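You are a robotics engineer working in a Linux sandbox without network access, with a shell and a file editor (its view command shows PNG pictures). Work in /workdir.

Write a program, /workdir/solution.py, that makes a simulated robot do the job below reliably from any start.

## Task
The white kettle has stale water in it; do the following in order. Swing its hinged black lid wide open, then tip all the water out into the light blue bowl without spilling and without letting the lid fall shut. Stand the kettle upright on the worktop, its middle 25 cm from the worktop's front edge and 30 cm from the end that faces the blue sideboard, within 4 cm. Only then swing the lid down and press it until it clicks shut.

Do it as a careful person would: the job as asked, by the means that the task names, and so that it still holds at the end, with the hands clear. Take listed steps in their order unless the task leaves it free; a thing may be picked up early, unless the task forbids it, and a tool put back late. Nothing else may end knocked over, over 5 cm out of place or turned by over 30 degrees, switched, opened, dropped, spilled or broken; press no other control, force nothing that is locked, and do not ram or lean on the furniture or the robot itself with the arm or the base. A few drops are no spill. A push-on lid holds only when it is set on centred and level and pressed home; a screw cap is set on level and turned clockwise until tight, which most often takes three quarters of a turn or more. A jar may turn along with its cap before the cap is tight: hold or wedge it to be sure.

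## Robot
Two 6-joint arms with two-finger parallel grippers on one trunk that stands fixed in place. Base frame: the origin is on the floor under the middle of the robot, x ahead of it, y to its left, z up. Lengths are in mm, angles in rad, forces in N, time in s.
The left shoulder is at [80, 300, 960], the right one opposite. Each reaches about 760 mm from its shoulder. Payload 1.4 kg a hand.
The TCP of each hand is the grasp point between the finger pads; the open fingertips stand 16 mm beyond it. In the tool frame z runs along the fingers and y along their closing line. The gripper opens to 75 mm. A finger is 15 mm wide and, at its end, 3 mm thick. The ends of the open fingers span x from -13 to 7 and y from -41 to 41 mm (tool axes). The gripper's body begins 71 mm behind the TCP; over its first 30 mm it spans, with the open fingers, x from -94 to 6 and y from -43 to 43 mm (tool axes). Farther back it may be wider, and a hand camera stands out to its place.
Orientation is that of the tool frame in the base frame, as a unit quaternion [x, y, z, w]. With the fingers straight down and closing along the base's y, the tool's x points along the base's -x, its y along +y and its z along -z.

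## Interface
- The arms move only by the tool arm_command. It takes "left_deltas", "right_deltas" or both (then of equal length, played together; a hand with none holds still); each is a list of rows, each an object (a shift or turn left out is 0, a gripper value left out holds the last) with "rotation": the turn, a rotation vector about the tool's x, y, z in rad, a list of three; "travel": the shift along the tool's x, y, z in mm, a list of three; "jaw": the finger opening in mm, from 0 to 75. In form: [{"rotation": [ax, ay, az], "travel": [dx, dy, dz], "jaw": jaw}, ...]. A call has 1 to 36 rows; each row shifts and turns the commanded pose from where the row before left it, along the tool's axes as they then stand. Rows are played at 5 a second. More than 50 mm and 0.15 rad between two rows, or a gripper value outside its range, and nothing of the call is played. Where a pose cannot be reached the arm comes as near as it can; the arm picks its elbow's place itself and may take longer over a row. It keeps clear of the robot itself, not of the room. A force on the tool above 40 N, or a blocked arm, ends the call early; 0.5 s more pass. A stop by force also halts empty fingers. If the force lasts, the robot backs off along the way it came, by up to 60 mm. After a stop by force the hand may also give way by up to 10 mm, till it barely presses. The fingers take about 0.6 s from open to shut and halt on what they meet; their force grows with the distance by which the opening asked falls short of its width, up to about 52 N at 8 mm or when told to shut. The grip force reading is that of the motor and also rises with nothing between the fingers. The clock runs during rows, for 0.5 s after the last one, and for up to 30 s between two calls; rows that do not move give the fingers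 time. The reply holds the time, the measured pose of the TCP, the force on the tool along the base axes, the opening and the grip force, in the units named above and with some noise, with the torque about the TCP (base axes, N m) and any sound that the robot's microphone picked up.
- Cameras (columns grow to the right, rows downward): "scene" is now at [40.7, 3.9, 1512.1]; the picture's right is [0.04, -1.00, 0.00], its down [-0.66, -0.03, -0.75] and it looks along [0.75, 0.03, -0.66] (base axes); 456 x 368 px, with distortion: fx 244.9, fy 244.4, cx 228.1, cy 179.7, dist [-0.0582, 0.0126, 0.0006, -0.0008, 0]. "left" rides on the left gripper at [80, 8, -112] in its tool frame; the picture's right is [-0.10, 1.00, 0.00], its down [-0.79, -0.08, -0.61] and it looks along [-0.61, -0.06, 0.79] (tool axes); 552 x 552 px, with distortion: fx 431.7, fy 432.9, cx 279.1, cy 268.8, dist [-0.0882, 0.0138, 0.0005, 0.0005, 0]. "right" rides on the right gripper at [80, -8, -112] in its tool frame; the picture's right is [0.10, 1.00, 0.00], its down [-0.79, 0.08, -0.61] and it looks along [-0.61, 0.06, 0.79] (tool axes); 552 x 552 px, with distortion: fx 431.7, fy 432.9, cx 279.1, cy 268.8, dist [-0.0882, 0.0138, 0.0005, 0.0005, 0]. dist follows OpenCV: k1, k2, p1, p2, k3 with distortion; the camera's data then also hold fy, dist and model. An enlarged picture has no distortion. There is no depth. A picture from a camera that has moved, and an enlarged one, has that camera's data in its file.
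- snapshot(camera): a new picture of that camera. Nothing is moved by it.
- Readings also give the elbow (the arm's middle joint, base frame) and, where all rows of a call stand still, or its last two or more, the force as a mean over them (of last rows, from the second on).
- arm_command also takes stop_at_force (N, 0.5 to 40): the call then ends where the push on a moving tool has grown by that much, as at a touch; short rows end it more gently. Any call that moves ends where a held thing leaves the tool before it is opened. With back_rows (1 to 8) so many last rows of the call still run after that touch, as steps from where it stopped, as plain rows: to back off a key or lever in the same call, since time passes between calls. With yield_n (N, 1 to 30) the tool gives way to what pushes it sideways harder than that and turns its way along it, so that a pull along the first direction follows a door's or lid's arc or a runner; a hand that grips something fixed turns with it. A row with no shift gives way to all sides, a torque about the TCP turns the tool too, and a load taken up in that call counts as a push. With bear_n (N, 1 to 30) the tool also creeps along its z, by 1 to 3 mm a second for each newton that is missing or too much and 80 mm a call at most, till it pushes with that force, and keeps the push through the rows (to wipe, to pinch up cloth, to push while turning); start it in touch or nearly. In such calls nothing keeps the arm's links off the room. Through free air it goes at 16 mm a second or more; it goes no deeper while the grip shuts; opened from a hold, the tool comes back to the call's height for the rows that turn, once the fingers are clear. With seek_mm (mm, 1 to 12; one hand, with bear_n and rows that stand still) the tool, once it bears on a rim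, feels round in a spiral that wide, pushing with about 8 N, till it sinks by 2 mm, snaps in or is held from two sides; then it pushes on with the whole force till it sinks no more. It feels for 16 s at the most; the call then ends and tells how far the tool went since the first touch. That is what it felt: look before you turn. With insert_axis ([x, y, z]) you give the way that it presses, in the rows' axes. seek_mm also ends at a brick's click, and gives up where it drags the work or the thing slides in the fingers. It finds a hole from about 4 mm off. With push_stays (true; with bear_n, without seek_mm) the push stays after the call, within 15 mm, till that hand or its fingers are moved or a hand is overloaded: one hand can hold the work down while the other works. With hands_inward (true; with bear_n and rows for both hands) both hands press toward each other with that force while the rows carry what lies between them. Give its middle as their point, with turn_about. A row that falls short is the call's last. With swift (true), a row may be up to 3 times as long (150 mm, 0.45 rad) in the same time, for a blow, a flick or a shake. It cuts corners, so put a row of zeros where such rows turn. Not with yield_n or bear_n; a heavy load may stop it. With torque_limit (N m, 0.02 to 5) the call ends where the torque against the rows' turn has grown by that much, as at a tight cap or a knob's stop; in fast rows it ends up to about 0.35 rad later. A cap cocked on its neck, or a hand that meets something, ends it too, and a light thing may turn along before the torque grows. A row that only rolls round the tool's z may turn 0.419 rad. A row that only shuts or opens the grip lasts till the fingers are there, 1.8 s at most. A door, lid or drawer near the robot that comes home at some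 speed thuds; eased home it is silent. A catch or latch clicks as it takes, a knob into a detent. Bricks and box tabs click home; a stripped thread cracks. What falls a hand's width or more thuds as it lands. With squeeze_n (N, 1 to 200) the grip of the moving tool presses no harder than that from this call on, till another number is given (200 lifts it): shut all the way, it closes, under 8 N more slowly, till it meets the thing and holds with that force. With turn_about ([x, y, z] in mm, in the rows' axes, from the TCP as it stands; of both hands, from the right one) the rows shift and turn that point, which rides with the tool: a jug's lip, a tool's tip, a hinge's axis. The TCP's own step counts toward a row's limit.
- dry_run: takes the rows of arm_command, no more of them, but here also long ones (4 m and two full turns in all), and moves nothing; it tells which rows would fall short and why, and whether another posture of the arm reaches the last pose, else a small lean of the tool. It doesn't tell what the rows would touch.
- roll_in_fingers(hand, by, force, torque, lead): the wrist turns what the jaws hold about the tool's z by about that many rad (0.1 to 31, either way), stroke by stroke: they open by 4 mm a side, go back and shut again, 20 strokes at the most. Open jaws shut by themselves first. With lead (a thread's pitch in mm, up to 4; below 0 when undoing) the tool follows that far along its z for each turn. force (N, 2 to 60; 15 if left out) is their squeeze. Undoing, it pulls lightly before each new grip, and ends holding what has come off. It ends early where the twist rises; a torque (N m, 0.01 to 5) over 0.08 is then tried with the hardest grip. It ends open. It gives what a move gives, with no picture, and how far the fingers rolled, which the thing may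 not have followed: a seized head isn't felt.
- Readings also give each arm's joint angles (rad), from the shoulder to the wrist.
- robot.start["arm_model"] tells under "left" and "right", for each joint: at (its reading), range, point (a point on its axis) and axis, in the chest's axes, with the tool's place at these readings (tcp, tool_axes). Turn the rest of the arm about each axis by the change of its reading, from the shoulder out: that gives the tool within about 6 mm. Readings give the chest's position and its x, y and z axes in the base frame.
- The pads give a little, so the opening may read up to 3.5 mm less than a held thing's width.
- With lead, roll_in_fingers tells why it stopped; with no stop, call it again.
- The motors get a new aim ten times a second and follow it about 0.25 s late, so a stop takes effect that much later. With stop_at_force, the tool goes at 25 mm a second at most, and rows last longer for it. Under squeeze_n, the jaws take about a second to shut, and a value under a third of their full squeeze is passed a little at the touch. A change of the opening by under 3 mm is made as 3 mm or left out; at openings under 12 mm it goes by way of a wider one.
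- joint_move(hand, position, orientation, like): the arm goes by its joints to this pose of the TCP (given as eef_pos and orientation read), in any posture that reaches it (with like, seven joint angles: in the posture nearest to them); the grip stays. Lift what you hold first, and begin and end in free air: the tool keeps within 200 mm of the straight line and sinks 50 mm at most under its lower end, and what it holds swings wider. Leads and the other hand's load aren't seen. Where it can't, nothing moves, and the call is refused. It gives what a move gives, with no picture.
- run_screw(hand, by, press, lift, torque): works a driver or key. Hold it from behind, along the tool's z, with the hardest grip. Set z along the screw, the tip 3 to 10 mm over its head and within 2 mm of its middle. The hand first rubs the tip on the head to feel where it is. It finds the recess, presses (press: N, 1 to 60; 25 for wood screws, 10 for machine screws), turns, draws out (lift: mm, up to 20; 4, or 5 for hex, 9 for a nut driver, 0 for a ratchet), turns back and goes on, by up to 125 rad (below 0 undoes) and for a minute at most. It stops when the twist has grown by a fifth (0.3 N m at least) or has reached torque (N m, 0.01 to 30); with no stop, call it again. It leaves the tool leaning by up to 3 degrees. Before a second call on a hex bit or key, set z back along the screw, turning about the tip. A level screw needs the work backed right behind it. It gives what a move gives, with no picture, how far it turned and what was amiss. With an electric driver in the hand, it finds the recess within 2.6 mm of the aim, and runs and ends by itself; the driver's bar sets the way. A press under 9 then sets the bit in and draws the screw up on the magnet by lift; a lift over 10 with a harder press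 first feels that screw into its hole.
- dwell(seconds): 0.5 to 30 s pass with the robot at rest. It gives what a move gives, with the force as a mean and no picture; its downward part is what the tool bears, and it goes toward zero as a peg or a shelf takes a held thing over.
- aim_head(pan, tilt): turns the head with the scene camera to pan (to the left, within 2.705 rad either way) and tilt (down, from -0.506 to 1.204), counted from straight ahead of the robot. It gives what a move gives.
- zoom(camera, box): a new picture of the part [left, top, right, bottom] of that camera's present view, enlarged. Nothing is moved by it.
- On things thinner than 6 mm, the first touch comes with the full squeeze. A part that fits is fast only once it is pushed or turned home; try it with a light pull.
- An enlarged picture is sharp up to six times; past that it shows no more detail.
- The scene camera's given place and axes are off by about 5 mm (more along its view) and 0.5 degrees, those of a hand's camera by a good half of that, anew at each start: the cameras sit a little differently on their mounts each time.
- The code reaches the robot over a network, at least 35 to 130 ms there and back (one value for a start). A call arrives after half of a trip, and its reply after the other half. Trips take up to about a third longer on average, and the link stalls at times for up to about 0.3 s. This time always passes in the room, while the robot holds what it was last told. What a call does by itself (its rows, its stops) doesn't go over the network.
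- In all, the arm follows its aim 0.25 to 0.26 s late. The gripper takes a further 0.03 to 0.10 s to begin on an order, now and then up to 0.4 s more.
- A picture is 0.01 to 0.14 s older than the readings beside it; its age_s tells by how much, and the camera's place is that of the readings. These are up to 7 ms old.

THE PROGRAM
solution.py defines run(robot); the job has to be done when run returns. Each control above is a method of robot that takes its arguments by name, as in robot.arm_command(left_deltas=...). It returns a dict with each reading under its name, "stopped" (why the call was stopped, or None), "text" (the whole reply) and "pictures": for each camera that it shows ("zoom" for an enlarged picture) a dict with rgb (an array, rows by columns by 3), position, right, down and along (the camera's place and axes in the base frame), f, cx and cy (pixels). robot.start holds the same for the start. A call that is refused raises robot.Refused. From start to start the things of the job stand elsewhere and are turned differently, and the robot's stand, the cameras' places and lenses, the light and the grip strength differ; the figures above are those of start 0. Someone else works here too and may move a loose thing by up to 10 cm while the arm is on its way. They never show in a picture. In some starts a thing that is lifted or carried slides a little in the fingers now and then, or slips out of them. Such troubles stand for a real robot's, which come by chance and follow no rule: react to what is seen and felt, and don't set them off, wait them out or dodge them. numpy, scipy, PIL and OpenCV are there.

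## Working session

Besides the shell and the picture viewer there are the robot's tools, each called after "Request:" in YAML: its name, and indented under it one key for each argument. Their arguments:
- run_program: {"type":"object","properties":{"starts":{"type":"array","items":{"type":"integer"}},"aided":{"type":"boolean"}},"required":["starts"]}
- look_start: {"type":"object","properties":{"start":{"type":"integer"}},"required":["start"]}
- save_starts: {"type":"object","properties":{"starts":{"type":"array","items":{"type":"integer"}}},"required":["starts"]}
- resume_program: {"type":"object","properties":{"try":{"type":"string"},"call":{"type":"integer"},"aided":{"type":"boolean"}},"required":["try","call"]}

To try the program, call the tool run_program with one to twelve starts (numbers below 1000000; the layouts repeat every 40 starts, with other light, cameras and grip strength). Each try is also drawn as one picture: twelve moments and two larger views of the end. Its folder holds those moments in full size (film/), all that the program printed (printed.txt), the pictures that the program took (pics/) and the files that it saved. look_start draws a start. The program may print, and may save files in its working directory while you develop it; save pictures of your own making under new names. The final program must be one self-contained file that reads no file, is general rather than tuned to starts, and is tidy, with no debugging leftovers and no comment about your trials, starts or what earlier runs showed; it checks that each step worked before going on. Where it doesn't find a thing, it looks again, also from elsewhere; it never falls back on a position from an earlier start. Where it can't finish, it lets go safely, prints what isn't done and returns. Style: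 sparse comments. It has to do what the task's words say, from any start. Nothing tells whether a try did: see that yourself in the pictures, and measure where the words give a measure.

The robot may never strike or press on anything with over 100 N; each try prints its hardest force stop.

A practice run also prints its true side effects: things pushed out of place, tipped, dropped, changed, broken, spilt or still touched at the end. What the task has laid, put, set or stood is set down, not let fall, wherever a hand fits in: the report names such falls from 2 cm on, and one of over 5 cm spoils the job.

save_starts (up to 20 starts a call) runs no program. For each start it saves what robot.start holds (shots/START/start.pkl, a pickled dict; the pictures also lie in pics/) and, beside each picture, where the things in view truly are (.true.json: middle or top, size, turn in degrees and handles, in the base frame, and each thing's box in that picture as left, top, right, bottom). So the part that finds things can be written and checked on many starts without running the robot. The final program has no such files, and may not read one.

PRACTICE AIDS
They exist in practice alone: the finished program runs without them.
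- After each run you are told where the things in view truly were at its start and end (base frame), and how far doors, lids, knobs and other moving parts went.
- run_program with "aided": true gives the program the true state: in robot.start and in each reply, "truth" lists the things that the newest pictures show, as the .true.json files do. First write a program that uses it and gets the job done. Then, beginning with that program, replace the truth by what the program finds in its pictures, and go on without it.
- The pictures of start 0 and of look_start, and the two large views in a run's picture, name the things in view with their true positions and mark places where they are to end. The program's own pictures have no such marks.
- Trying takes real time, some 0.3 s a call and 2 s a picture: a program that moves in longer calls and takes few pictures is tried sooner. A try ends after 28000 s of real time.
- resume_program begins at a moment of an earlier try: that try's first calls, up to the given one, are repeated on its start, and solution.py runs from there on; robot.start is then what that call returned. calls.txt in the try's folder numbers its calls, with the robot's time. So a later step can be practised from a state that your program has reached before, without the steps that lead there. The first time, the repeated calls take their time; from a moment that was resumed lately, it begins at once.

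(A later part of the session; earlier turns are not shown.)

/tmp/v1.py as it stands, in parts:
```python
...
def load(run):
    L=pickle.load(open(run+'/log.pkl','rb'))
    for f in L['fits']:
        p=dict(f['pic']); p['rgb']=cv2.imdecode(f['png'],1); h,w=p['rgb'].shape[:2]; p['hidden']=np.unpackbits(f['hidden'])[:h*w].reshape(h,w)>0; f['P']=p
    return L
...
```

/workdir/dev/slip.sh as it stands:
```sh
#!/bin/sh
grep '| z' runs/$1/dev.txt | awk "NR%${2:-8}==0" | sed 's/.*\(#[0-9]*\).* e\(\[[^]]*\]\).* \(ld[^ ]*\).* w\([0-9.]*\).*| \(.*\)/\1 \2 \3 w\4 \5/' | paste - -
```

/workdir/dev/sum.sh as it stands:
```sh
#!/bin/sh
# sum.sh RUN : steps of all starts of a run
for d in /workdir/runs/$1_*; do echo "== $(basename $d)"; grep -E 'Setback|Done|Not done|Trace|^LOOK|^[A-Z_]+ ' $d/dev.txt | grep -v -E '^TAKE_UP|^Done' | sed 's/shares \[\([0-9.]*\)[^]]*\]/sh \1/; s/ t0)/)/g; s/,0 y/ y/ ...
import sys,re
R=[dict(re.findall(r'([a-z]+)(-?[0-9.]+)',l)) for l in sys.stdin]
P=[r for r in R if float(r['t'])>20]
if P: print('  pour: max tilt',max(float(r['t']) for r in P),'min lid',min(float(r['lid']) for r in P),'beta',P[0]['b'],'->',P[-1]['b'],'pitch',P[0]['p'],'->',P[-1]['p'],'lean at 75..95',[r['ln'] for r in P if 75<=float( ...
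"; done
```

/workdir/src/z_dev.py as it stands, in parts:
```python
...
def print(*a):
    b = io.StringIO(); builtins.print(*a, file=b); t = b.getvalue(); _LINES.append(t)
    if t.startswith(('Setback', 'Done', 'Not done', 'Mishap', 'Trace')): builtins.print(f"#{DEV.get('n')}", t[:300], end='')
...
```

Request:
run_program:
  starts: [20,26,76,78,79,42,44,49]
  aided: true

```text
start 20: the program ran to its end; ended at 494 s after 442 calls; force stops 0; side effects: none; picture: runs/032_start20/film.png
truly, at the start (base frame, mm): kettle lid middle [661.0, 121.0, 1109.0], turned to -0.0 degrees (shut 0.0, open 82.0); kettle middle [675.0, 146.0, 1008.0], turned 62.0 degrees; bowl middle [740.0, -222.0, 951.0], turned 49.0 degrees; sink counter cupboard door middle [527.0, 128.0, 515.0], turned to 0.0 degrees (shut 0.0, open 94.0)
truly, at the end (base frame, mm): kettle lid middle [723.0, 160.0, 1109.0], turned to -0.0 degrees (shut 0.0, open 82.0); kettle middle [714.0, 134.0, 1008.0], turned -108.0 degrees; bowl middle [740.0, -222.0, 951.0], turned 49.0 degrees; left sink counter worktop top [788.0, 73.0, 910.0], turned -90.0 degrees
truly, parts that move: kettle lid turns from 0 (shut) to 82 (open) degrees: -0 at the start, -0 to 82 on the way, -0 at the end; sink counter cupboard door turns from 0 (shut) to 94 (open) degrees: 0 at the start, 0 to 0 on the way, 0 at the end; spray bottle trigger turns from 0 (shut) to 20 (open) degrees: -0 at the start, -0 to -0 on the way, -0 at the end; kettle switch turns from 0 (shut) to 14 (open) degrees: 0 at the start, 0 to 0 on the way, 0 at the end; tap spout turns from 0 (shut) to 60 (open) degrees: 0 at the start, 0 to 0 on the way, 0 at the end
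#442 Done: the kettle is empty, stands on its place, and its lid has clicked shut.

start 26: the program ran to its end; ended at 497 s after 427 calls; force stops 0; side effects: none; picture: runs/032_start26/film.png
truly, at the start (base frame, mm): kettle lid middle [561.0, 151.0, 1109.0], turned to -0.0 degrees (shut 0.0, open 82.0); kettle middle [544.0, 174.0, 1008.0], turned 126.0 degrees; bowl middle [594.0, -155.0, 951.0], turned 124.0 degrees; left sink counter worktop top [738.0, 73.0, 910.0], turned -90.0 degrees; kettle switch middle [608.0, 251.0, 932.0], turned to -0.0 degrees (shut 0.0, open 14.0); sink counter cupboard door middle [477.0, 128.0, 515.0], turned to 0.0 degrees (shut 0.0, open 94.0)
truly, at the end (base frame, mm): kettle lid middle [679.0, 166.0, 1109.0], turned to -0.0 degrees (shut 0.0, open 82.0); kettle middle [669.0, 140.0, 1008.0], turned -109.0 degrees; bowl middle [594.0, -155.0, 951.0], turned 124.0 degrees; left sink counter worktop top [738.0, 73.0, 910.0], turned -90.0 degrees
truly, parts that move: kettle lid turns from 0 (shut) to 82 (open) degrees: -0 at the start, -0 to 82 on the way, -0 at the end; kettle switch turns from 0 (shut) to 14 (open) degrees: -0 at the start, -0 to -0 on the way, 0 at the end; sink counter cupboard door turns from 0 (shut) to 94 (open) degrees: 0 at the start, 0 to 0 on the way, 0 at the end; spray bottle trigger turns from 0 (shut) to 20 (open) degrees: -0 at the start, -0 to -0 on the way, -0 at the end; tap spout turns from 0 (shut) to 60 (open) degrees: 0 at the start, 0 to 0 on the way, 0 at the end
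#427 Done: the kettle is empty, stands on its place, and its lid has clicked shut.

start 76: the program ran to its end; ended at 527 s after 439 calls; force stops 0; side effects: none; picture: runs/032_start76/film.png
truly, at the start (base frame, mm): kettle lid middle [654.0, 112.0, 1109.0], turned to -0.0 degrees (shut 0.0, open 82.0); kettle middle [634.0, 132.0, 1008.0], turned 136.0 degrees; bowl middle [774.0, -199.0, 951.0], turned 93.0 degrees; kettle switch middle [683.0, 218.0, 932.0], turned to -0.0 degrees (shut 0.0, open 14.0); sink counter cupboard door middle [527.0, 178.0, 515.0], turned to 0.0 degrees (shut 0.0, open 94.0)
truly, at the end (base frame, mm): kettle lid middle [734.0, 216.0, 1109.0], turned to -0.0 degrees (shut 0.0, open 82.0); kettle middle [724.0, 190.0, 1008.0], turned -111.0 degrees; bowl middle [774.0, -199.0, 951.0], turned 93.0 degrees
truly, parts that move: kettle lid turns from 0 (shut) to 82 (open) degrees: -0 at the start, -0 to 82 on the way, -0 at the end; kettle switch turns from 0 (shut) to 14 (open) degrees: -0 at the start, -0 to -0 on the way, 0 at the end; sink counter cupboard door turns from 0 (shut) to 94 (open) degrees: 0 at the start, 0 to 0 on the way, 0 at the end; spray bottle trigger turns from 0 (shut) to 20 (open) degrees: -0 at the start, -0 to -0 on the way, -0 at the end; tap spout turns from 0 (shut) to 60 (open) degrees: 0 at the start, 0 to 0 on the way, 0 at the end
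#439 Done: the kettle is empty, stands on its place, and its lid has clicked shut.

start 78: the program ran to its end; ended at 510 s after 438 calls; force stops 0; side effects: none; picture: runs/032_start78/film.png
truly, at the start (base frame, mm): kettle lid middle [638.0, 109.0, 1109.0], turned to -0.0 degrees (shut 0.0, open 82.0); kettle middle [629.0, 135.0, 1008.0], turned 111.0 degrees; bowl middle [749.0, -238.0, 951.0], turned -8.0 degrees; left sink counter worktop top [788.0, 23.0, 910.0], turned -90.0 degrees
truly, at the end (base frame, mm): kettle lid middle [721.0, 116.0, 1109.0], turned to -0.0 degrees (shut 0.0, open 82.0); kettle middle [707.0, 92.0, 1008.0], turned -120.0 degrees; bowl middle [749.0, -238.0, 951.0], turned -8.0 degrees
truly, parts that move: kettle lid turns from 0 (shut) to 82 (open) degrees: -0 at the start, -0 to 82 on the way, -0 at the end; kettle switch turns from 0 (shut) to 14 (open) degrees: -0 at the start, -0 to -0 on the way, 0 at the end; spray bottle trigger turns from 0 (shut) to 20 (open) degrees: -0 at the start, -0 to -0 on the way, -0 at the end; tap spout turns from 0 (shut) to 60 (open) degrees: 0 at the start, 0 to 0 on the way, 0 at the end; tap lever turns from 0 (shut) to 40 (open) degrees: -0 at the start, -0 to -0 on the way, -0 at the end
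#438 Done: the kettle is empty, stands on its place, and its lid has clicked shut.

start 79: the program ran to its end; ended at 561 s after 473 calls; force stops 0; side effects: none; picture: runs/032_start79/film.png
truly, at the start (base frame, mm): kettle lid middle [640.0, 196.0, 1109.0], turned to -0.0 degrees (shut 0.0, open 82.0); kettle middle [623.0, 219.0, 1008.0], turned 129.0 degrees; bowl middle [627.0, -245.0, 951.0], turned -149.0 degrees; left sink counter worktop top [738.0, 23.0, 910.0], turned -90.0 degrees; kettle switch middle [684.0, 298.0, 932.0], turned to -0.0 degrees (shut 0.0, open 14.0)
truly, at the end (base frame, mm): kettle lid middle [702.0, 106.0, 1109.0], turned to -0.0 degrees (shut 0.0, open 82.0); kettle middle [693.0, 80.0, 1008.0], turned -106.0 degrees; bowl middle [627.0, -245.0, 951.0], turned -149.0 degrees
truly, parts that move: kettle lid turns from 0 (shut) to 82 (open) degrees: -0 at the start, -0 to 82 on the way, -0 at the end; kettle switch turns from 0 (shut) to 14 (open) degrees: -0 at the start, -0 to -0 on the way, 0 at the end; spray bottle trigger turns from 0 (shut) to 20 (open) degrees: -0 at the start, -0 to -0 on the way, -0 at the end; tap spout turns from 0 (shut) to 60 (open) degrees: 0 at the start, 0 to 0 on the way, 0 at the end; tap lever turns from 0 (shut) to 40 (open) degrees: -0 at the start, -0 to -0 on the way, -0 at the end
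#473 Done: the kettle is empty, stands on its place, and its lid has clicked shut.

start 42: the program ran to its end; ended at 425 s after 401 calls; force stops 0; side effects: none; picture: runs/032_start42/film.png
truly, at the start (base frame, mm): kettle lid middle [624.0, 91.0, 1109.0], turned to -0.0 degrees (shut 0.0, open 82.0); kettle middle [597.0, 82.0, 1008.0], turned -160.0 degrees; bowl middle [709.0, -234.0, 951.0], turned -157.0 degrees; kettle switch middle [542.0, 165.0, 932.0], turned to -0.0 degrees (shut 0.0, open 14.0); sink counter cupboard door middle [527.0, 128.0, 515.0], turned to 0.0 degrees (shut 0.0, open 94.0)
truly, at the end (base frame, mm): kettle lid middle [739.0, 160.0, 1109.0], turned to -0.0 degrees (shut 0.0, open 82.0); kettle middle [728.0, 134.0, 1008.0], turned -111.0 degrees; bowl middle [709.0, -234.0, 951.0], turned -157.0 degrees; left sink counter worktop top [788.0, 73.0, 910.0], turned -90.0 degrees
truly, parts that move: kettle lid turns from 0 (shut) to 82 (open) degrees: -0 at the start, -0 to 82 on the way, -0 at the end; kettle switch turns from 0 (shut) to 14 (open) degrees: -0 at the start, -0 to -0 on the way, 0 at the end; sink counter cupboard door turns from 0 (shut) to 94 (open) degrees: 0 at the start, 0 to 0 on the way, 0 at the end; spray bottle trigger turns from 0 (shut) to 20 (open) degrees: -0 at the start, -0 to -0 on the way, -0 at the end; tap spout turns from 0 (shut) to 60 (open) degrees: 0 at the start, 0 to 0 on the way, 0 at the end; tap lever turns from 0 (shut) to 40 (open) degrees: -0 at the start, -0 to -0 on the way, -0 at the end
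#401 Done: the kettle is empty, stands on its place, and its lid has clicked shut.

start 44: the program ran to its end; ended at 460 s after 419 calls; force stops 0; side effects: none; picture: runs/032_start44/film.png
truly, at the start (base frame, mm): kettle lid middle [597.0, 72.0, 1109.0], turned to -0.0 degrees (shut 0.0, open 82.0); kettle middle [624.0, 79.0, 1008.0], turned 17.0 degrees; bowl middle [545.0, -221.0, 951.0], turned -98.0 degrees; sink counter cupboard door middle [477.0, 128.0, 515.0], turned to 0.0 degrees (shut 0.0, open 94.0)
truly, at the end (base frame, mm): kettle lid middle [681.0, 162.0, 1109.0], turned to -0.0 degrees (shut 0.0, open 82.0); kettle middle [672.0, 136.0, 1008.0], turned -110.0 degrees; bowl middle [545.0, -221.0, 951.0], turned -98.0 degrees; left sink counter worktop top [738.0, 73.0, 910.0], turned -90.0 degrees
truly, parts that move: kettle lid turns from 0 (shut) to 82 (open) degrees: -0 at the start, -0 to 82 on the way, -0 at the end; sink counter cupboard door turns from 0 (shut) to 94 (open) degrees: 0 at the start, 0 to 0 on the way, 0 at the end; kettle switch turns from 0 (shut) to 14 (open) degrees: -0 at the start, -0 to -0 on the way, 0 at the end; spray bottle trigger turns from 0 (shut) to 20 (open) degrees: -0 at the start, -0 to -0 on the way, -0 at the end; tap spout turns from 0 (shut) to 60 (open) degrees: 0 at the start, 0 to 0 on the way, 0 at the end; tap lever turns from 0 (shut) to 40 (open) degrees: -0 at the start, -0 to -0 on the way, -0 at the end
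#419 Done: the kettle is empty, stands on its place, and its lid has clicked shut.

start 49: the program ran to its end; ended at 402 s after 348 calls; force stops 0; side effects: none; picture: runs/032_start49/film.png
truly, at the start (base frame, mm): kettle lid middle [623.0, -11.0, 1109.0], turned to -0.0 degrees (shut 0.0, open 82.0); kettle middle [597.0, 1.0, 1008.0], turned 156.0 degrees; bowl middle [673.0, -303.0, 951.0], turned -103.0 degrees; kettle switch middle [615.0, 99.0, 932.0], turned to -0.0 degrees (shut 0.0, open 14.0)
truly, at the end (base frame, mm): kettle lid middle [689.0, 71.0, 1109.0], turned to -0.0 degrees (shut 0.0, open 82.0); kettle middle [675.0, 46.0, 1008.0], turned -119.0 degrees; bowl middle [673.0, -303.0, 951.0], turned -103.0 degrees
truly, parts that move: kettle lid turns from 0 (shut) to 82 (open) degrees: -0 at the start, -0 to 82 on the way, -0 at the end; kettle switch turns from 0 (shut) to 14 (open) degrees: -0 at the start, -0 to -0 on the way, 0 at the end; spray bottle trigger turns from 0 (shut) to 20 (open) degrees: -0 at the start, -0 to -0 on the way, -0 at the end; tap spout turns from 0 (shut) to 60 (open) degrees: 0 at the start, 0 to 0 on the way, 0 at the end; tap lever turns from 0 (shut) to 40 (open) degrees: -0 at the start, -0 to -0 on the way, -0 at the end
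#348 Done: the kettle is empty, stands on its place, and its lid has clicked shut.
```

```bash
cd /workdir; sed -n 1,8p dev/plancheck.py; python3 - <<'E'
import json,glob
for s in (0,2,9,36):
    names={}
    for f in glob.glob(f'/workdir/shots/{s}/pics/*.true.json'):
        t=json.load(open(f)); t=t.get('things',t) if isinstance(t,dict) else t
        for x in t: names[x['name']]=x.get('centre',x.get('top'))
    print(s,names)
E
dev/sum.sh 032 | grep -E '==|pour|Setb'; for d in runs/032_* ; do echo $d $(grep -A8 -E '^(OPEN_LID|SHUT_LID|TWIST)' $d/dev.txt | grep -E ' 1r ' | grep -v 'w4[0-9]' | sed 's/.* \(w[0-9.]*\) .*/\1/'); done
```

```text
exec(open('/workdir/dev/lib.py').read())
L=pickle.load(open('/workdir/dev/layouts.pkl','rb'))
fix={2:450,3:450,8:450,20:450,25:450,28:450,31:450,33:450,36:450,38:400}
def show(K): return f"({K[0,3]:.0f},{K[1,3]:.0f},{yaw_of(K)/DEG:.0f})"
def way(sc,h,A,B,g):
    Ks=samples(straight(A,B)); return min(sc.room(move(Ks,KETTLE_BALLS[:,:3]),KETTLE_BALLS[:,3],False).min(),sc.arm_mark(h,Ks@g,weight_in(g)).min())
for s,l in L.items():
    W=pose(p=(430 if l['W'][0,3]<455 else 480, fix.get(s,round((l['W'][1,3]-5)/50)*50),TOP))
0 {'kettle lid': [585.0, 285.0, 1109.0], 'kettle': [613.0, 288.0, 1008.0], 'bowl': [549.0, -199.0, 951.0], 'left sink counter worktop': [738.0, 73.0, 910.0], 'kettle switch': [648.0, 195.0, 932.0], 'sink counter cupboard door': [477.0, 128.0, 515.0]}
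2 {'kettle lid': [624.0, 91.0, 1109.0], 'kettle': [597.0, 82.0, 1008.0], 'bowl': [709.0, -234.0, 951.0], 'kettle switch': [542.0, 165.0, 932.0], 'sink counter cupboard door': [527.0, 128.0, 515.0]}
9 {'kettle lid': [623.0, -11.0, 1109.0], 'kettle': [597.0, 1.0, 1008.0], 'bowl': [673.0, -303.0, 951.0], 'kettle switch': [615.0, 99.0, 932.0]}
36 {'kettle lid': [654.0, 112.0, 1109.0], 'kettle': [634.0, 132.0, 1008.0], 'bowl': [774.0, -199.0, 951.0], 'sink counter cupboard door': [527.0, 178.0, 515.0]}
== 032_start20
  pour: max tilt 108.0 min lid 80.9 beta 23 -> 18 pitch 14 -> 12 lean at 75..95 ['-29', '-29', '-30', '-31', '-31', '-29', '-29']
== 032_start26
  pour: max tilt 108.0 min lid 80.9 beta 19 -> 9 pitch 13 -> 6 lean at 75..95 ['-25', '-27', '-29', '-29', '-31', '-30']
== 032_start42
  pour: max tilt 108.0 min lid 80.9 beta 18 -> 10 pitch 12 -> 5 lean at 75..95 ['-25', '-27', '-29', '-29', '-31', '-30']
== 032_start44
  pour: max tilt 109.0 min lid 80.6 beta 22 -> 5 pitch 12 -> 4 lean at 75..95 ['-25', '-26', '-24', '-24', '-26', '-26', '-28']
== 032_start49
  pour: max tilt 111.0 min lid 80.9 beta 21 -> 17 pitch 14 -> 11 lean at 75..95 ['-29', '-29', '-30', '-30', '-30', '-30']
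== 032_start76
  pour: max tilt 108.0 min lid 80.9 beta 20 -> 17 pitch 11 -> 10 lean at 75..95 ['-28', '-30', '-30', '-30', '-28', '-26']
== 032_start78
  pour: max tilt 108.0 min lid 80.8 beta 20 -> 4 pitch 11 -> 1 lean at 75..95 ['-24', '-26', '-25', '-25', '-28', '-30', '-29']
== 032_start79
  pour: max tilt 108.0 min lid 80.6 beta 19 -> -4 pitch 11 -> 1 lean at 75..95 ['-25', '-22', '-24', '-22', '-23', '-25']
runs/032_start20 w21.4 w21.9 w21.4 w21.6 w22.3
runs/032_start26 w20.3 w22.0 w21.7 w21.7 w22.0
runs/032_start42 w21.0 w21.6 w22.1
runs/032_start44 w22.0 w21.8 w21.4 w22.1
runs/032_start49 w21.9 w21.8 w21.4 w22.1
runs/032_start76 w21.7 w22.0 w21.4 w21.5 w22.6
runs/032_start78 w21.3 w22.0 w21.9 w21.3 w22.4
runs/032_start79 w21.6 w22.5 w21.2 w21.0 w22.7
```

```bash
cd /workdir; for d in runs/03[12]_* ; do echo $(basename $d) g$(grep '| z' $d/dev.txt | sed -n 30p | sed 's/.* g\([0-9]*\) .*/\1/') ld$(grep '| z' $d/dev.txt | grep -E ' t(2|3)[0-9] ' | head -1| sed 's/.* ld\([0-9.]*\) .*/\1/') marks $(grep stance $d/dev.txt | sed 's/.*mark //'); done; dev/slip.sh 032_start79 10 | sed -n 4,16p; grep stance runs/032_start79/dev.txt
```

```text
031_start16 g50 ld1.18 marks 1.35 1.32 1.51 2.68 3.09 2.79 2.17 1.61 1.06 0.65 1.84 2.26 1.46 1.12
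031_start20 g ld marks
031_start25 g59 ld1.17 marks 0.99 1.07 1.07 1.72 2.21 2.29 1.76 1.08 0.74 0.78 1.02 2.24 0.90 0.85
031_start26 g54 ld1.15 marks 2.42 2.39 2.55 3.51 3.83 2.31 1.59 1.48 1.12 0.75 1.31 2.11 2.24 1.23
031_start35 g58 ld1.13 marks 1.15 1.03 0.82 1.23 1.60 1.77 1.62 0.91 0.76 0.69 1.14 1.92 1.09 0.81
031_start7 g58 ld1.18 marks 1.48 1.26 1.50 2.78 3.11 2.84 2.20 1.64 1.06 0.68 1.69 2.60 1.52 1.27
032_start20 g59 ld1.20 marks 0.71 0.99 0.87 1.47 1.94 1.98 1.74 1.17 0.77 0.64 1.22 2.06 0.78 1.05
032_start26 g54 ld1.14 marks 2.44 2.39 2.56 3.52 3.81 2.35 1.69 1.57 1.31 0.89 1.45 2.23 2.17 1.13
032_start42 g56 ld1.12 marks 0.94 0.91 1.04 2.17 2.56 2.78 2.21 1.98 1.44 0.86 1.83 2.54 1.14 1.08
032_start44 g54 ld1.11 marks 2.94 2.65 2.66 3.77 3.89 2.45 1.73 1.39 1.42 0.80 1.28 1.03 2.41 1.24
032_start49 g55 ld1.21 marks 1.84 1.34 1.15 2.40 2.89 2.91 2.37 1.73 1.09 0.66 1.74 2.68 0.91 1.04
032_start76 g57 ld1.04 marks 0.83 0.87 0.84 0.96 1.31 1.32 1.26 1.03 0.71 0.66 0.90 1.49 0.81 0.97
032_start78 g54 ld1.10 marks 1.24 1.03 0.94 1.55 2.02 2.24 1.63 1.16 0.86 0.78 1.09 1.86 1.12 0.77
032_start79 g51 ld1.13 marks 1.13 1.35 1.71 3.03 3.32 2.03 1.24 0.78 0.74 1.02 0.55 1.13 1.71 0.92
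#173 [ 0 -1  1] ld1.17 w19.9 z144 t10 ln16 lid81.7 b20 p11	#184 [-5  0  0] ld1.15 w19.9 z152 t14 ln8 lid81.6 b19 p11
#196 [1 0 3] ld1.13 w19.9 z155 t21 ln2 lid81.5 b19 p11	#208 [0 1 5] ld1.13 w19.9 z123 t40 ln-2 lid81.2 b19 p12
#220 [ 1  0 -1] ld1.17 w19.9 z116 t55 ln-13 lid81.0 b17 p11	#232 [-1  0  3] ld1.17 w19.7 z130 t65 ln-19 lid80.9 b10 p6
#244 [-4  2  8] ld1.14 w19.7 z149 t71 ln-25 lid80.9 b7 p4	#256 [0 1 0] ld1.12 w19.7 z152 t79 ln-22 lid80.7 b0 p2
#267 [ 1  0 -6] ld1.12 w19.7 z165 t87 ln-24 lid80.7 b0 p2	#278 [-5  0  8] ld1.04 w19.7 z205 t96 ln-24 lid80.6 b-5 p2
#289 [-1  3  2] ld0.95 w19.7 z230 t105 ln-24 lid80.8 b-5 p3	#300 [0 2 0] ld0.95 w19.7 z211 t99 ln-25 lid81.0 b-5 p3
#311 [ 1  0 -2] ld0.92 w19.7 z147 t75 ln-24 lid80.9 b-6 p2	#322 [0 0 0] ld0.93 w19.7 z118 t58 ln-11 lid80.9 b-5 p1
#333 [ 0  0 -1] ld0.95 w19.7 z114 t37 ln-0 lid81.0 b-4 p1	#344 [ 4 -4 -7] ld0.97 w19.7 z136 t19 ln7 lid81.4 b-4 p0
#355 [1 0 3] ld1.00 w19.7 z139 t12 ln6 lid81.6 b-4 p0	#366 [-1 -1  3] ld0.93 w19.7 z138 t6 ln15 lid81.7 b-4 p1
#377 [-3  2  4] ld0.90 w19.7 z112 t3 ln48 lid81.8 b-4 p2	#388 [1 1 2] ld0.92 w19.7 z30 t1 ln65 lid81.8 b-3 p2
#399 [ 0  1 -2] ld0.09 w19.7 z3 t2 ln37 lid81.8 b-3 p2	#425 [ 0 -2  4] ld0.95 w20.8 z9 t2 ln56 lid81.8 b-1 p10
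#438 [1 0 4] ld1.00 w20.8 z13 t4 ln58 lid81.8 b-2 p10	#449 [ 2 -1  2] ld0.09 w20.8 z3 t2 ln65 lid81.8 b-2 p10
  stance [75.  0.  4. 20.] mark 1.13
  stance [80.  0.  4. 34.] mark 1.35
  stance [85.  4.  4. 48.] mark 1.71
  stance [90. 22.  4. 60.] mark 3.03
  stance [95. 29.  4. 70.] mark 3.32
  stance [100.  31.   4.  79.] mark 2.03
  stance [105.  31.   4.  87.] mark 1.24
  stance [105.  30.   4.  95.] mark 0.78
  stance [105.  27.   4. 102.] mark 0.74
  stance [110.  22.   4. 108.] mark 1.02
  stance [105.  25. -12.  95.] mark 0.55
  stance [105.  24.   4.  70.] mark 1.13
  stance [105.   4.   4.  48.] mark 1.71
  stance [100.   0.   4.  20.] mark 0.92
```

Request:
run_program:
  starts: [1008,1012,1015,1019,1022,1024,1027,1028,1029,1030,1031,1032]

```text
start 1008: the program ran to its end; ended at 271 s after 108 calls; force stops 0; side effects: none; picture: runs/033_start1008/film.png
truly, at the start (base frame, mm): kettle lid middle [648.0, 181.0, 1109.0], turned to -0.0 degrees (shut 0.0, open 82.0); kettle middle [654.0, 209.0, 1008.0], turned 80.0 degrees; bowl middle [654.0, -160.0, 951.0], turned -162.0 degrees; left sink counter worktop top [788.0, 73.0, 910.0], turned -90.0 degrees; sink counter cupboard door middle [527.0, 128.0, 515.0], turned to 0.0 degrees (shut 0.0, open 94.0)
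truly, at the end (base frame, mm): kettle lid middle [612.0, 120.0, 1166.0], turned to 82.0 degrees (shut 0.0, open 82.0); kettle middle [614.0, 141.0, 1008.0], turned -97.0 degrees; bowl middle [654.0, -160.0, 951.0], turned -162.0 degrees
truly, parts that move: kettle lid turns from 0 (shut) to 82 (open) degrees: -0 at the start, -0 to 82 on the way, 82 at the end; sink counter cupboard door turns from 0 (shut) to 94 (open) degrees: 0 at the start, 0 to 0 on the way, 0 at the end; spray bottle trigger turns from 0 (shut) to 20 (open) degrees: -0 at the start, -0 to -0 on the way, -0 at the end; kettle switch turns from 0 (shut) to 14 (open) degrees: 0 at the start, 0 to 0 on the way, 0 at the end
#62 Setback: the kettle does not show where it was expected.
#68 Setback: the kettle does not show where it was expected.
#74 Setback: the kettle does not show where it was expected.
#80 Setback: the kettle does not show where it was expected.
#86 Setback: the kettle does not show where it was expected.
#92 Setback: the kettle does not show where it was expected.
#98 Setback: the kettle does not show where it was expected.
#105 Setback: the kettle does not show where it was expected.
#108 Not done: emptying the kettle, standing it on its place and shutting the lid.

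start 1012: the program ran to its end; ended at 449 s after 392 calls; force stops 0; side effects: none; picture: runs/033_start1012/film.png
truly, at the start (base frame, mm): kettle lid middle [586.0, 135.0, 1109.0], turned to -0.0 degrees (shut 0.0, open 82.0); kettle middle [563.0, 119.0, 1008.0], turned -145.0 degrees; bowl middle [564.0, -171.0, 951.0], turned -65.0 degrees; left sink counter worktop top [738.0, 73.0, 910.0], turned -90.0 degrees; kettle switch middle [488.0, 185.0, 932.0], turned to -0.0 degrees (shut 0.0, open 14.0); sink counter cupboard door middle [477.0, 128.0, 515.0], turned to 0.0 degrees (shut 0.0, open 94.0)
truly, at the end (base frame, mm): kettle lid middle [693.0, 156.0, 1109.0], turned to -0.0 degrees (shut 0.0, open 82.0); kettle middle [680.0, 131.0, 1008.0], turned -116.0 degrees; bowl middle [564.0, -171.0, 951.0], turned -65.0 degrees; left sink counter worktop top [738.0, 73.0, 910.0], turned -90.0 degrees
truly, parts that move: kettle lid turns from 0 (shut) to 82 (open) degrees: -0 at the start, -0 to 82 on the way, -0 at the end; kettle switch turns from 0 (shut) to 14 (open) degrees: -0 at the start, -0 to -0 on the way, 0 at the end; sink counter cupboard door turns from 0 (shut) to 94 (open) degrees: 0 at the start, 0 to 0 on the way, 0 at the end; spray bottle trigger turns from 0 (shut) to 20 (open) degrees: -0 at the start, -0 to -0 on the way, -0 at the end; tap spout turns from 0 (shut) to 60 (open) degrees: 0 at the start, 0 to 0 on the way, 0 at the end
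#392 Done: the kettle is empty, stands on its place, and its lid has clicked shut.

start 1015: the program ran to its end; ended at 377 s after 332 calls; force stops 0; side effects: none; picture: runs/033_start1015/film.png
truly, at the start (base frame, mm): kettle lid middle [636.0, 236.0, 1109.0], turned to -0.0 degrees (shut 0.0, open 82.0); kettle middle [608.0, 231.0, 1008.0], turned -169.0 degrees; bowl middle [629.0, -177.0, 951.0], turned 128.0 degrees; left sink counter worktop top [738.0, 73.0, 910.0], turned -90.0 degrees; kettle switch middle [566.0, 321.0, 932.0], turned to -0.0 degrees (shut 0.0, open 14.0); sink counter cupboard door middle [477.0, 128.0, 515.0], turned to 0.0 degrees (shut 0.0, open 94.0)
truly, at the end (base frame, mm): kettle lid middle [673.0, 163.0, 1109.0], turned to -0.0 degrees (shut 0.0, open 82.0); kettle middle [668.0, 135.0, 1008.0], turned -100.0 degrees; bowl middle [629.0, -177.0, 951.0], turned 128.0 degrees; left sink counter worktop top [738.0, 73.0, 910.0], turned -90.0 degrees
truly, parts that move: kettle lid turns from 0 (shut) to 82 (open) degrees: -0 at the start, -0 to 82 on the way, -0 at the end; kettle switch turns from 0 (shut) to 14 (open) degrees: -0 at the start, -0 to -0 on the way, 0 at the end; sink counter cupboard door turns from 0 (shut) to 94 (open) degrees: 0 at the start, 0 to 0 on the way, 0 at the end; spray bottle trigger turns from 0 (shut) to 20 (open) degrees: -0 at the start, -0 to -0 on the way, -0 at the end; tap spout turns from 0 (shut) to 60 (open) degrees: 0 at the start, 0 to 0 on the way, 0 at the end; tap lever turns from 0 (shut) to 40 (open) degrees: -0 at the start, -0 to -0 on the way, -0 at the end
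#332 Done: the kettle is empty, stands on its place, and its lid has clicked shut.

start 1019: the program ran to its end; ended at 355 s after 325 calls; force stops 0; side effects: none; picture: runs/033_start1019/film.png
truly, at the start (base frame, mm): kettle lid middle [635.0, 137.0, 1109.0], turned to -0.0 degrees (shut 0.0, open 82.0); kettle middle [607.0, 135.0, 1008.0], turned -174.0 degrees; bowl middle [561.0, -128.0, 951.0], turned -94.0 degrees; left sink counter worktop top [738.0, 23.0, 910.0], turned -90.0 degrees; kettle switch middle [573.0, 228.0, 932.0], turned to -0.0 degrees (shut 0.0, open 14.0)
truly, at the end (base frame, mm): kettle lid middle [693.0, 118.0, 1109.0], turned to -0.0 degrees (shut 0.0, open 82.0); kettle middle [679.0, 94.0, 1008.0], turned -119.0 degrees; bowl middle [561.0, -128.0, 951.0], turned -94.0 degrees
truly, parts that move: kettle lid turns from 0 (shut) to 82 (open) degrees: -0 at the start, -0 to 82 on the way, -0 at the end; kettle switch turns from 0 (shut) to 14 (open) degrees: -0 at the start, -0 to -0 on the way, 0 at the end; spray bottle trigger turns from 0 (shut) to 20 (open) degrees: -0 at the start, -0 to -0 on the way, -0 at the end; tap spout turns from 0 (shut) to 60 (open) degrees: 0 at the start, 0 to 0 on the way, 0 at the end
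#325 Done: the kettle is empty, stands on its place, and its lid has clicked shut.

start 1022: the program ran to its end; ended at 376 s after 345 calls; force stops 0; side effects: none; picture: runs/033_start1022/film.png
truly, at the start (base frame, mm): kettle lid middle [615.0, 179.0, 1109.0], turned to -0.0 degrees (shut 0.0, open 82.0); kettle middle [643.0, 175.0, 1008.0], turned -8.0 degrees; bowl middle [662.0, -234.0, 951.0], turned -52.0 degrees; left sink counter worktop top [738.0, -27.0, 910.0], turned -90.0 degrees; kettle switch middle [653.0, 76.0, 932.0], turned to -0.0 degrees (shut 0.0, open 14.0)
truly, at the end (base frame, mm): kettle lid middle [682.0, 69.0, 1109.0], turned to -0.0 degrees (shut 0.0, open 82.0); kettle middle [668.0, 45.0, 1008.0], turned -119.0 degrees; bowl middle [662.0, -234.0, 951.0], turned -52.0 degrees; left sink counter worktop top [738.0, -27.0, 910.0], turned -90.0 degrees
truly, parts that move: kettle lid turns from 0 (shut) to 82 (open) degrees: -0 at the start, -0 to 82 on the way, -0 at the end; kettle switch turns from 0 (shut) to 14 (open) degrees: -0 at the start, -0 to -0 on the way, 0 at the end; spray bottle trigger turns from 0 (shut) to 20 (open) degrees: -0 at the start, -0 to -0 on the way, -0 at the end; tap spout turns from 0 (shut) to 60 (open) degrees: 0 at the start, 0 to 0 on the way, 0 at the end; tap lever turns from 0 (shut) to 40 (open) degrees: -0 at the start, -0 to -0 on the way, -0 at the end
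#345 Done: the kettle is empty, stands on its place, and its lid has clicked shut.

start 1024: the program ran to its end; ended at 429 s after 354 calls; force stops 0; side effects: none; picture: runs/033_start1024/film.png
truly, at the start (base frame, mm): kettle lid middle [500.0, 13.0, 1109.0], turned to -0.0 degrees (shut 0.0, open 82.0); kettle middle [521.0, 31.0, 1008.0], turned 43.0 degrees; bowl middle [551.0, -278.0, 951.0], turned 176.0 degrees
truly, at the end (base frame, mm): kettle lid middle [690.0, 121.0, 1109.0], turned to -0.0 degrees (shut 0.0, open 82.0); kettle middle [686.0, 93.0, 1008.0], turned -97.0 degrees; bowl middle [551.0, -278.0, 951.0], turned 176.0 degrees
truly, parts that move: kettle lid turns from 0 (shut) to 82 (open) degrees: -0 at the start, -0 to 82 on the way, -0 at the end; kettle switch turns from 0 (shut) to 14 (open) degrees: 0 at the start, 0 to 0 on the way, 0 at the end; spray bottle trigger turns from 0 (shut) to 20 (open) degrees: -0 at the start, -0 to -0 on the way, -0 at the end; tap spout turns from 0 (shut) to 60 (open) degrees: 0 at the start, 0 to 0 on the way, 0 at the end
#354 Done: the kettle is empty, stands on its place, and its lid has clicked shut.

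start 1027: the program ran to its end; ended at 550 s after 462 calls; force stops 0; side effects: none; picture: runs/033_start1027/film.png
truly, at the start (base frame, mm): kettle lid middle [570.0, -31.0, 1109.0], turned to -0.0 degrees (shut 0.0, open 82.0); kettle middle [578.0, -4.0, 1008.0], turned 75.0 degrees; bowl middle [762.0, -255.0, 951.0], turned 75.0 degrees
truly, at the end (base frame, mm): kettle lid middle [728.0, 118.0, 1109.0], turned to -0.0 degrees (shut 0.0, open 82.0); kettle middle [714.0, 94.0, 1008.0], turned -119.0 degrees; bowl middle [762.0, -255.0, 951.0], turned 75.0 degrees
truly, parts that move: kettle lid turns from 0 (shut) to 82 (open) degrees: -0 at the start, -0 to 82 on the way, -0 at the end; kettle switch turns from 0 (shut) to 14 (open) degrees: 0 at the start, 0 to 0 on the way, 0 at the end; spray bottle trigger turns from 0 (shut) to 20 (open) degrees: -0 at the start, -0 to -0 on the way, -0 at the end; tap spout turns from 0 (shut) to 60 (open) degrees: 0 at the start, 0 to 0 on the way, 0 at the end; tap lever turns from 0 (shut) to 40 (open) degrees: -0 at the start, -0 to -0 on the way, -0 at the end
#462 Done: the kettle is empty, stands on its place, and its lid has clicked shut.

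start 1028: the program ran to its end; ended at 432 s after 404 calls; force stops 0; side effects: none; picture: runs/033_start1028/film.png
truly, at the start (base frame, mm): kettle lid middle [649.0, 199.0, 1109.0], turned to -0.0 degrees (shut 0.0, open 82.0); kettle middle [656.0, 172.0, 1008.0], turned -73.0 degrees; bowl middle [687.0, -232.0, 951.0], turned 159.0 degrees; left sink counter worktop top [788.0, 73.0, 910.0], turned -90.0 degrees; kettle switch middle [571.0, 121.0, 932.0], turned to -0.0 degrees (shut 0.0, open 14.0); sink counter cupboard door middle [527.0, 128.0, 515.0], turned to 0.0 degrees (shut 0.0, open 94.0)
truly, at the end (base frame, mm): kettle lid middle [725.0, 168.0, 1109.0], turned to -0.0 degrees (shut 0.0, open 82.0); kettle middle [715.0, 142.0, 1008.0], turned -110.0 degrees; bowl middle [687.0, -232.0, 951.0], turned 159.0 degrees
truly, parts that move: kettle lid turns from 0 (shut) to 82 (open) degrees: -0 at the start, -0 to 82 on the way, -0 at the end; kettle switch turns from 0 (shut) to 14 (open) degrees: -0 at the start, -0 to -0 on the way, 0 at the end; sink counter cupboard door turns from 0 (shut) to 94 (open) degrees: 0 at the start, 0 to 0 on the way, 0 at the end; spray bottle trigger turns from 0 (shut) to 20 (open) degrees: -0 at the start, -0 to -0 on the way, -0 at the end; tap spout turns from 0 (shut) to 60 (open) degrees: 0 at the start, 0 to 0 on the way, 0 at the end; tap lever turns from 0 (shut) to 40 (open) degrees: -0 at the start, -0 to -0 on the way, -0 at the end
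#404 Done: the kettle is empty, stands on its place, and its lid has clicked shut.

start 1029: the program ran to its end; ended at 457 s after 388 calls; force stops 0; side effects: none; picture: runs/033_start1029/film.png
truly, at the start (base frame, mm): kettle lid middle [526.0, 136.0, 1109.0], turned to -0.0 degrees (shut 0.0, open 82.0); kettle middle [554.0, 129.0, 1008.0], turned -13.0 degrees; bowl middle [636.0, -117.0, 951.0], turned -149.0 degrees; left sink counter worktop top [738.0, 73.0, 910.0], turned -90.0 degrees; kettle switch middle [554.0, 29.0, 932.0], turned to -0.0 degrees (shut 0.0, open 14.0); sink counter cupboard door middle [477.0, 128.0, 515.0], turned to 0.0 degrees (shut 0.0, open 94.0)
truly, at the end (base frame, mm): kettle lid middle [680.0, 166.0, 1109.0], turned to -0.0 degrees (shut 0.0, open 82.0); kettle middle [670.0, 140.0, 1008.0], turned -110.0 degrees; bowl middle [636.0, -117.0, 951.0], turned -149.0 degrees
truly, parts that move: kettle lid turns from 0 (shut) to 82 (open) degrees: -0 at the start, -0 to 82 on the way, -0 at the end; kettle switch turns from 0 (shut) to 14 (open) degrees: -0 at the start, -0 to -0 on the way, 0 at the end; sink counter cupboard door turns from 0 (shut) to 94 (open) degrees: 0 at the start, 0 to 0 on the way, 0 at the end; spray bottle trigger turns from 0 (shut) to 20 (open) degrees: -0 at the start, -0 to -0 on the way, -0 at the end; tap spout turns from 0 (shut) to 60 (open) degrees: 0 at the start, 0 to 0 on the way, 0 at the end
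#388 Done: the kettle is empty, stands on its place, and its lid has clicked shut.

start 1030: the program ran to its end; ended at 524 s after 367 calls; force stops 0; side effects: none; picture: runs/033_start1030/film.png
truly, at the start (base frame, mm): kettle lid middle [608.0, 152.0, 1109.0], turned to -0.0 degrees (shut 0.0, open 82.0); kettle middle [588.0, 132.0, 1008.0], turned -134.0 degrees; bowl middle [566.0, -222.0, 951.0], turned -59.0 degrees; left sink counter worktop top [738.0, 73.0, 910.0], turned -90.0 degrees; kettle switch middle [502.0, 181.0, 932.0], turned to -0.0 degrees (shut 0.0, open 14.0); sink counter cupboard door middle [477.0, 128.0, 515.0], turned to 0.0 degrees (shut 0.0, open 94.0)
truly, at the end (base frame, mm): kettle lid middle [629.0, 111.0, 1166.0], turned to 82.0 degrees (shut 0.0, open 82.0); kettle middle [629.0, 133.0, 1008.0], turned -90.0 degrees; bowl middle [566.0, -222.0, 951.0], turned -59.0 degrees; left sink counter worktop top [738.0, 73.0, 910.0], turned -90.0 degrees
truly, parts that move: kettle lid turns from 0 (shut) to 82 (open) degrees: -0 at the start, -0 to 82 on the way, 82 at the end; kettle switch turns from 0 (shut) to 14 (open) degrees: -0 at the start, -0 to -0 on the way, 0 at the end; sink counter cupboard door turns from 0 (shut) to 94 (open) degrees: 0 at the start, 0 to 0 on the way, 0 at the end; spray bottle trigger turns from 0 (shut) to 20 (open) degrees: -0 at the start, -0 to -0 on the way, -0 at the end; tap spout turns from 0 (shut) to 60 (open) degrees: 0 at the start, 0 to 0 on the way, 0 at the end
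#219 Setback: the lid has fallen shut.
#326 Setback: the kettle does not show where it was expected.
#333 Setback: the kettle does not show where it was expected.
#339 Setback: the kettle does not show where it was expected.
#345 Setback: the kettle does not show where it was expected.
#352 Setback: the kettle does not show where it was expected.
#359 Setback: the kettle does not show where it was expected.
#365 Setback: the kettle does not show where it was expected.
#367 Not done: emptying the kettle, standing it on its place and shutting the lid.

start 1031: the program ran to its end; ended at 447 s after 398 calls; force stops 0; side effects: none; picture: runs/033_start1031/film.png
truly, at the start (base frame, mm): kettle lid middle [640.0, 96.0, 1109.0], turned to -0.0 degrees (shut 0.0, open 82.0); kettle middle [648.0, 69.0, 1008.0], turned -72.0 degrees; bowl middle [582.0, -182.0, 951.0], turned -92.0 degrees; kettle switch middle [563.0, 17.0, 932.0], turned to -0.0 degrees (shut 0.0, open 14.0); sink counter cupboard door middle [527.0, 128.0, 515.0], turned to 0.0 degrees (shut 0.0, open 94.0)
truly, at the end (base frame, mm): kettle lid middle [736.0, 162.0, 1109.0], turned to -0.0 degrees (shut 0.0, open 82.0); kettle middle [727.0, 136.0, 1008.0], turned -108.0 degrees; bowl middle [582.0, -182.0, 951.0], turned -92.0 degrees; left sink counter worktop top [788.0, 73.0, 910.0], turned -90.0 degrees
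truly, parts that move: kettle lid turns from 0 (shut) to 82 (open) degrees: -0 at the start, -0 to 82 on the way, -0 at the end; kettle switch turns from 0 (shut) to 14 (open) degrees: -0 at the start, -0 to -0 on the way, 0 at the end; sink counter cupboard door turns from 0 (shut) to 94 (open) degrees: 0 at the start, 0 to 0 on the way, 0 at the end; spray bottle trigger turns from 0 (shut) to 20 (open) degrees: -0 at the start, -0 to -0 on the way, -0 at the end; tap spout turns from 0 (shut) to 60 (open) degrees: 0 at the start, 0 to 0 on the way, 0 at the end
#398 Done: the kettle is empty, stands on its place, and its lid has clicked shut.

start 1032: the program ran to its end; ended at 452 s after 398 calls; force stops 0; side effects: none; picture: runs/033_start1032/film.png
truly, at the start (base frame, mm): kettle lid middle [608.0, 101.0, 1109.0], turned to -0.0 degrees (shut 0.0, open 82.0); kettle middle [581.0, 94.0, 1008.0], turned -163.0 degrees; bowl middle [623.0, -221.0, 951.0], turned -98.0 degrees; left sink counter worktop top [788.0, 23.0, 910.0], turned -90.0 degrees; kettle switch middle [530.0, 179.0, 932.0], turned to -0.0 degrees (shut 0.0, open 14.0)
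truly, at the end (base frame, mm): kettle lid middle [732.0, 110.0, 1109.0], turned to -0.0 degrees (shut 0.0, open 82.0); kettle middle [717.0, 87.0, 1008.0], turned -121.0 degrees; bowl middle [623.0, -221.0, 951.0], turned -98.0 degrees; left sink counter worktop top [788.0, 23.0, 910.0], turned -90.0 degrees
truly, parts that move: kettle lid turns from 0 (shut) to 82 (open) degrees: -0 at the start, -0 to 82 on the way, -0 at the end; kettle switch turns from 0 (shut) to 14 (open) degrees: -0 at the start, -0 to -0 on the way, 0 at the end; spray bottle trigger turns from 0 (shut) to 20 (open) degrees: -0 at the start, -0 to -0 on the way, -0 at the end; tap spout turns from 0 (shut) to 60 (open) degrees: 0 at the start, 0 to 0 on the way, 0 at the end
#398 Done: the kettle is empty, stands on its place, and its lid has clicked shut.
```

```bash
cd /workdir; grep -v '^   #' runs/033_start1008/dev.txt | sed -n 1,32p | cut -c1-150; echo; grep -v '^   #' runs/033_start1030/dev.txt | sed -n 1,75p | cut -c1-150 | grep -v find_bowl
```

```text
  find_worktop [478. 469.] score 0.70 0.5
  find_bowl [ 657. -145.] score 0.49 
LOOK K(649,193,0 y80 t0) lid 0 shares [0.8, 0.6, 0.6] goal [731. 171.] off 91 ready -7.54 
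TWIST left(623,180,0 y-7 t0)
  sight shares [0.87, 0.87, 0.87] moved [ 8 -7  0][0 2 0]
  sight shares [0.87, 0.87, 0.86] moved [-2  0  0][0 0 0]
  find_bowl [ 658. -145.] score 0.49 
LOOK K(629,200,0 y-3 t0) lid 0 shares [0.77, 0.64, 0.63] goal [731. 171.] off 105 ready -1.34 
TWIST left(605,175,0 y-99 t0)
  sight shares [0.83, 0.81, 0.8] moved [  8 -10  -2][0 3 0]
  sight shares [0.84, 0.83, 0.83] moved [-2  0  1][0 0 0]
  find_bowl [ 657. -145.] score 0.49 
LOOK K(617,187,0 y-95 t0) lid 0 shares [0.85, 0.85, 0.62] goal [731. 171.] off 116 ready 0.87 
OPEN_LID 
  sight shares [0.78, 0.78, 0.69] moved [  8 -22   4][ 3  0 -1]
  sight shares [0.73, 0.71, 0.7] moved [-1  1  1][0 0 0]
  find_bowl [ 658. -145.] score 0.49 
LOOK K(619,187,0 y-97 t0) lid 0 shares [0.7, 0.69, 0.62] goal [731. 171.] off 116 ready 0.87 
OPEN_LID 
Setback: the kettle does not show where it was expected.
  find_bowl [ 658. -145.] score 0.49 
LOOK K(619,187,0 y-97 t0) lid 0 shares [0.7, 0.69, 0.62] goal [731. 171.] off 116 ready 0.87 
OPEN_LID 
Setback: the kettle does not show where it was expected.
  find_bowl [ 657. -145.] score 0.48 
LOOK K(619,187,0 y-97 t0) lid 0 shares [0.69, 0.69, 0.62] goal [731. 171.] off 116 ready 0.87 
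OPEN_LID 
Setback: the kettle does not show where it was expected.
  find_bowl [ 657. -145.] score 0.48 
LOOK K(619,187,0 y-97 t0) lid 0 shares [0.7, 0.7, 0.63] goal [731. 171.] off 116 ready 0.66 
OPEN_LID 
Setback: the kettle does not show where it was expected.

  find_worktop [437. 462.] score 0.71 -0.5
LOOK K(616,156,0 y-134 t0) lid 0 shares [0.86, 0.86, 0.6] goal [684. 160.] off 91 ready -1.14 
TWIST left(616,156,0 y-120 t0)
  sight shares [0.81, 0.8, 0.78] moved [ -9 -12   7][ 1 -1 -1]
  sight shares [0.82, 0.8, 0.79] moved [-2  3  1][0 0 0]
LOOK K(616,152,0 y-122 t0) lid 0 shares [0.8, 0.59, 0.59] goal [684. 160.] off 90 ready 0.87 
OPEN_LID 
  sight shares [0.84, 0.84, 0.83] moved [-7 -9 14][ 0 -1 -1]
  sight shares [0.75, 0.73, 0.73] moved [0 0 0][0 0 0]
LOOK K(624,149,0 y-126 t0) lid 82 shares [0.74, 0.74, 0.72] goal [684. 160.] off 84 ready 0.69 
POUR 
TAKE_UP 
  sight shares [0.73, 0.72, 0.72] moved [-6 -3  3][ 2 -1  1]
  sight shares [0.74, 0.72, 0.71] moved [1 0 3][0 0 0]
  watch K(623,147,0 y-125 t0) lip-bowl [103. 431. 196.] shares [0.62] ls 0.55 moved [-2 -1  0][0 0 1] 
  watch K(617,152,30 y-123 t1) lip-bowl [ 98. 436. 226.] shares [0.71] ls 0.67 moved [-5  4 -5][0 1 1] 
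  watch K(590,96,126 y-125 t1) lip-bowl [ 73. 383. 321.] shares [0.72] ls 0.73 moved [ 0  3 -2][0 0 0] 
  stance [65.  0.  4. 20.] mark 2.63
  watch K(563,-52,139 y-122 t7) lip-bowl [ 51. 254. 324.] shares [0.76] ls 0.72 moved [ 1 -1 -1][0 1 0] 
  watch K(534,-199,144 y-120 t13) lip-bowl [ 28. 127. 317.] shares [0.7] ls 0.58 moved [ 5 -2  1][ 1  0 -1] 
  watch K(498,-342,151 y-116 t19) lip-bowl [ -5.   2. 309.] shares [0.69] ls 0.60 moved [3 0 2][ 1  0 -1] 
  stance [75.  0.  4. 34.] mark 2.33
  watch K(516,-386,119 y-105 t33) lip-bowl [ -4.   3. 238.] shares [0.69] ls 0.57 moved [0 2 1][0 0 0] 
  stance [85.  4.  4. 48.] mark 2.36
  watch K(545,-419,106 y-100 t48) lip-bowl [ -0.  -0. 178.] shares [0.66] ls 0.63 moved [-3  3  0][0 1 1] 
  stance [90. 22.  4. 60.] mark 3.58
  watch K(555,-432,114 y-124 t59) lip-bowl [ 19.  -5. 147.] shares [0.65] ls 0.66 moved [-8  4 -3][1 3 0] 
  stance [95. 29.  4. 70.] mark 3.63
  watch K(568,-437,133 y-138 t69) lip-bowl [ 26.  -6. 135.] shares [0.67] ls 0.63 moved [-12   3  -3][ 1  6 -1] 
  stance [100.  31.   4.  79.] mark 1.95
  watch K(578,-436,140 y-142 t77) lip-bowl [ 16.  -6. 112.] shares [0.65, 0.6, 0.6] ls 0.38 moved [-25   3  -9][ 1 10 -1] 
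  stance [100.  26.   4.  87.] mark 1.10
  watch K(581,-441,162 y-172 t89) lip-bowl [ 22. -22.  89.] shares [0.76, 0.31] ls 0.10 moved [-12 -13 -13][-3  5 -4] 
  stance [100.  24.   4.  70.] mark 0.94
  watch K(602,-441,134 y-134 t71) lip-bowl [ 33.  -9. 129.] shares [0.79] ls 0.78 moved [ 1 -3 -2][-1  0  0] 
  stance [100.   4.   4.  48.] mark 3.00
  watch K(597,-415,100 y-84 t45) lip-bowl [ -2.  -1. 180.] shares [0.67] ls 0.59 moved [-5  2  6][2 1 1] 
  stance [100.   0.   4.  20.] mark 2.16
  watch K(596,-368,144 y-82 t22) lip-bowl [  4.  -3. 296.] shares [0.64] ls 0.50 moved [ 7 -4 -8][-1 -1 -1] 
Setback: the lid has fallen shut.
STAND_DOWN (664,160,0 y-90 t0) 
  watch K(597,-210,137 y-86 t15) lip-bowl [ 23. 139. 305.] shares [0.68] ls 0.62 moved [ 8 -2 -7][-1  2 -2] 
  watch K(597,-44,138 y-87 t8) lip-bowl [ 23. 283. 321.] shares [0.77] ls 0.62 moved [1 0 0][-1  0  0] 
  watch K(602,122,136 y-90 t1) lip-bowl [ 33. 425. 332.] shares [0.75] ls 0.67 moved [ 0  3 -2][-1  0  0] 
  watch K(664,163,36 y-90 t0) lip-bowl [ 96. 464. 232.] shares [0.73] ls 0.65 moved [-2  3 -2][0 0 0] 
  watch K(664,160,12 y-90 t1) lip-bowl [ 99. 462. 207.] shares [0.72] ls 0.61 moved [ 0  0 -2][0 0 0] 
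LOOK K(661,160,0 y-90 t0) lid 0 shares [0.8, 0.55, 0.54] goal [684. 160.] off 36 ready 0.01 
TWIST left(631,160,0 y-90 t0)
  sight shares [0.73, 0.72, 0.7] moved [-3 -1  9][-2 -1 -1]
  sight shares [0.7, 0.7, 0.69] moved [ 1 -1  2][0 0 0]
LOOK K(633,166,0 y-90 t0) lid 0 shares [0.82, 0.58, 0.57] goal [684. 160.] off 56 ready 0.84 
OPEN_LID 
  sight shares [0.83, 0.81, 0.8] moved [-4 -7 13][-1 -1  0]
  sight shares [0.75, 0.74, 0.7] moved [-1  2 -2][0 0 0]
LOOK K(634,166,0 y-91 t0) lid 0 shares [0.6, 0.6, 0.59] goal [684. 160.] off 55 ready 0.81 
OPEN_LID 
  sight shares [0.45, 0.4, 0.33] moved [-9 -2  7][-4 -2 -1]
Setback: the kettle does not show where it was expected.
LOOK K(634,166,0 y-91 t0) lid 0 shares [0.61, 0.6, 0.6] goal [684. 160.] off 55 ready 0.81 
OPEN_LID 
Setback: the kettle does not show where it was expected.
```

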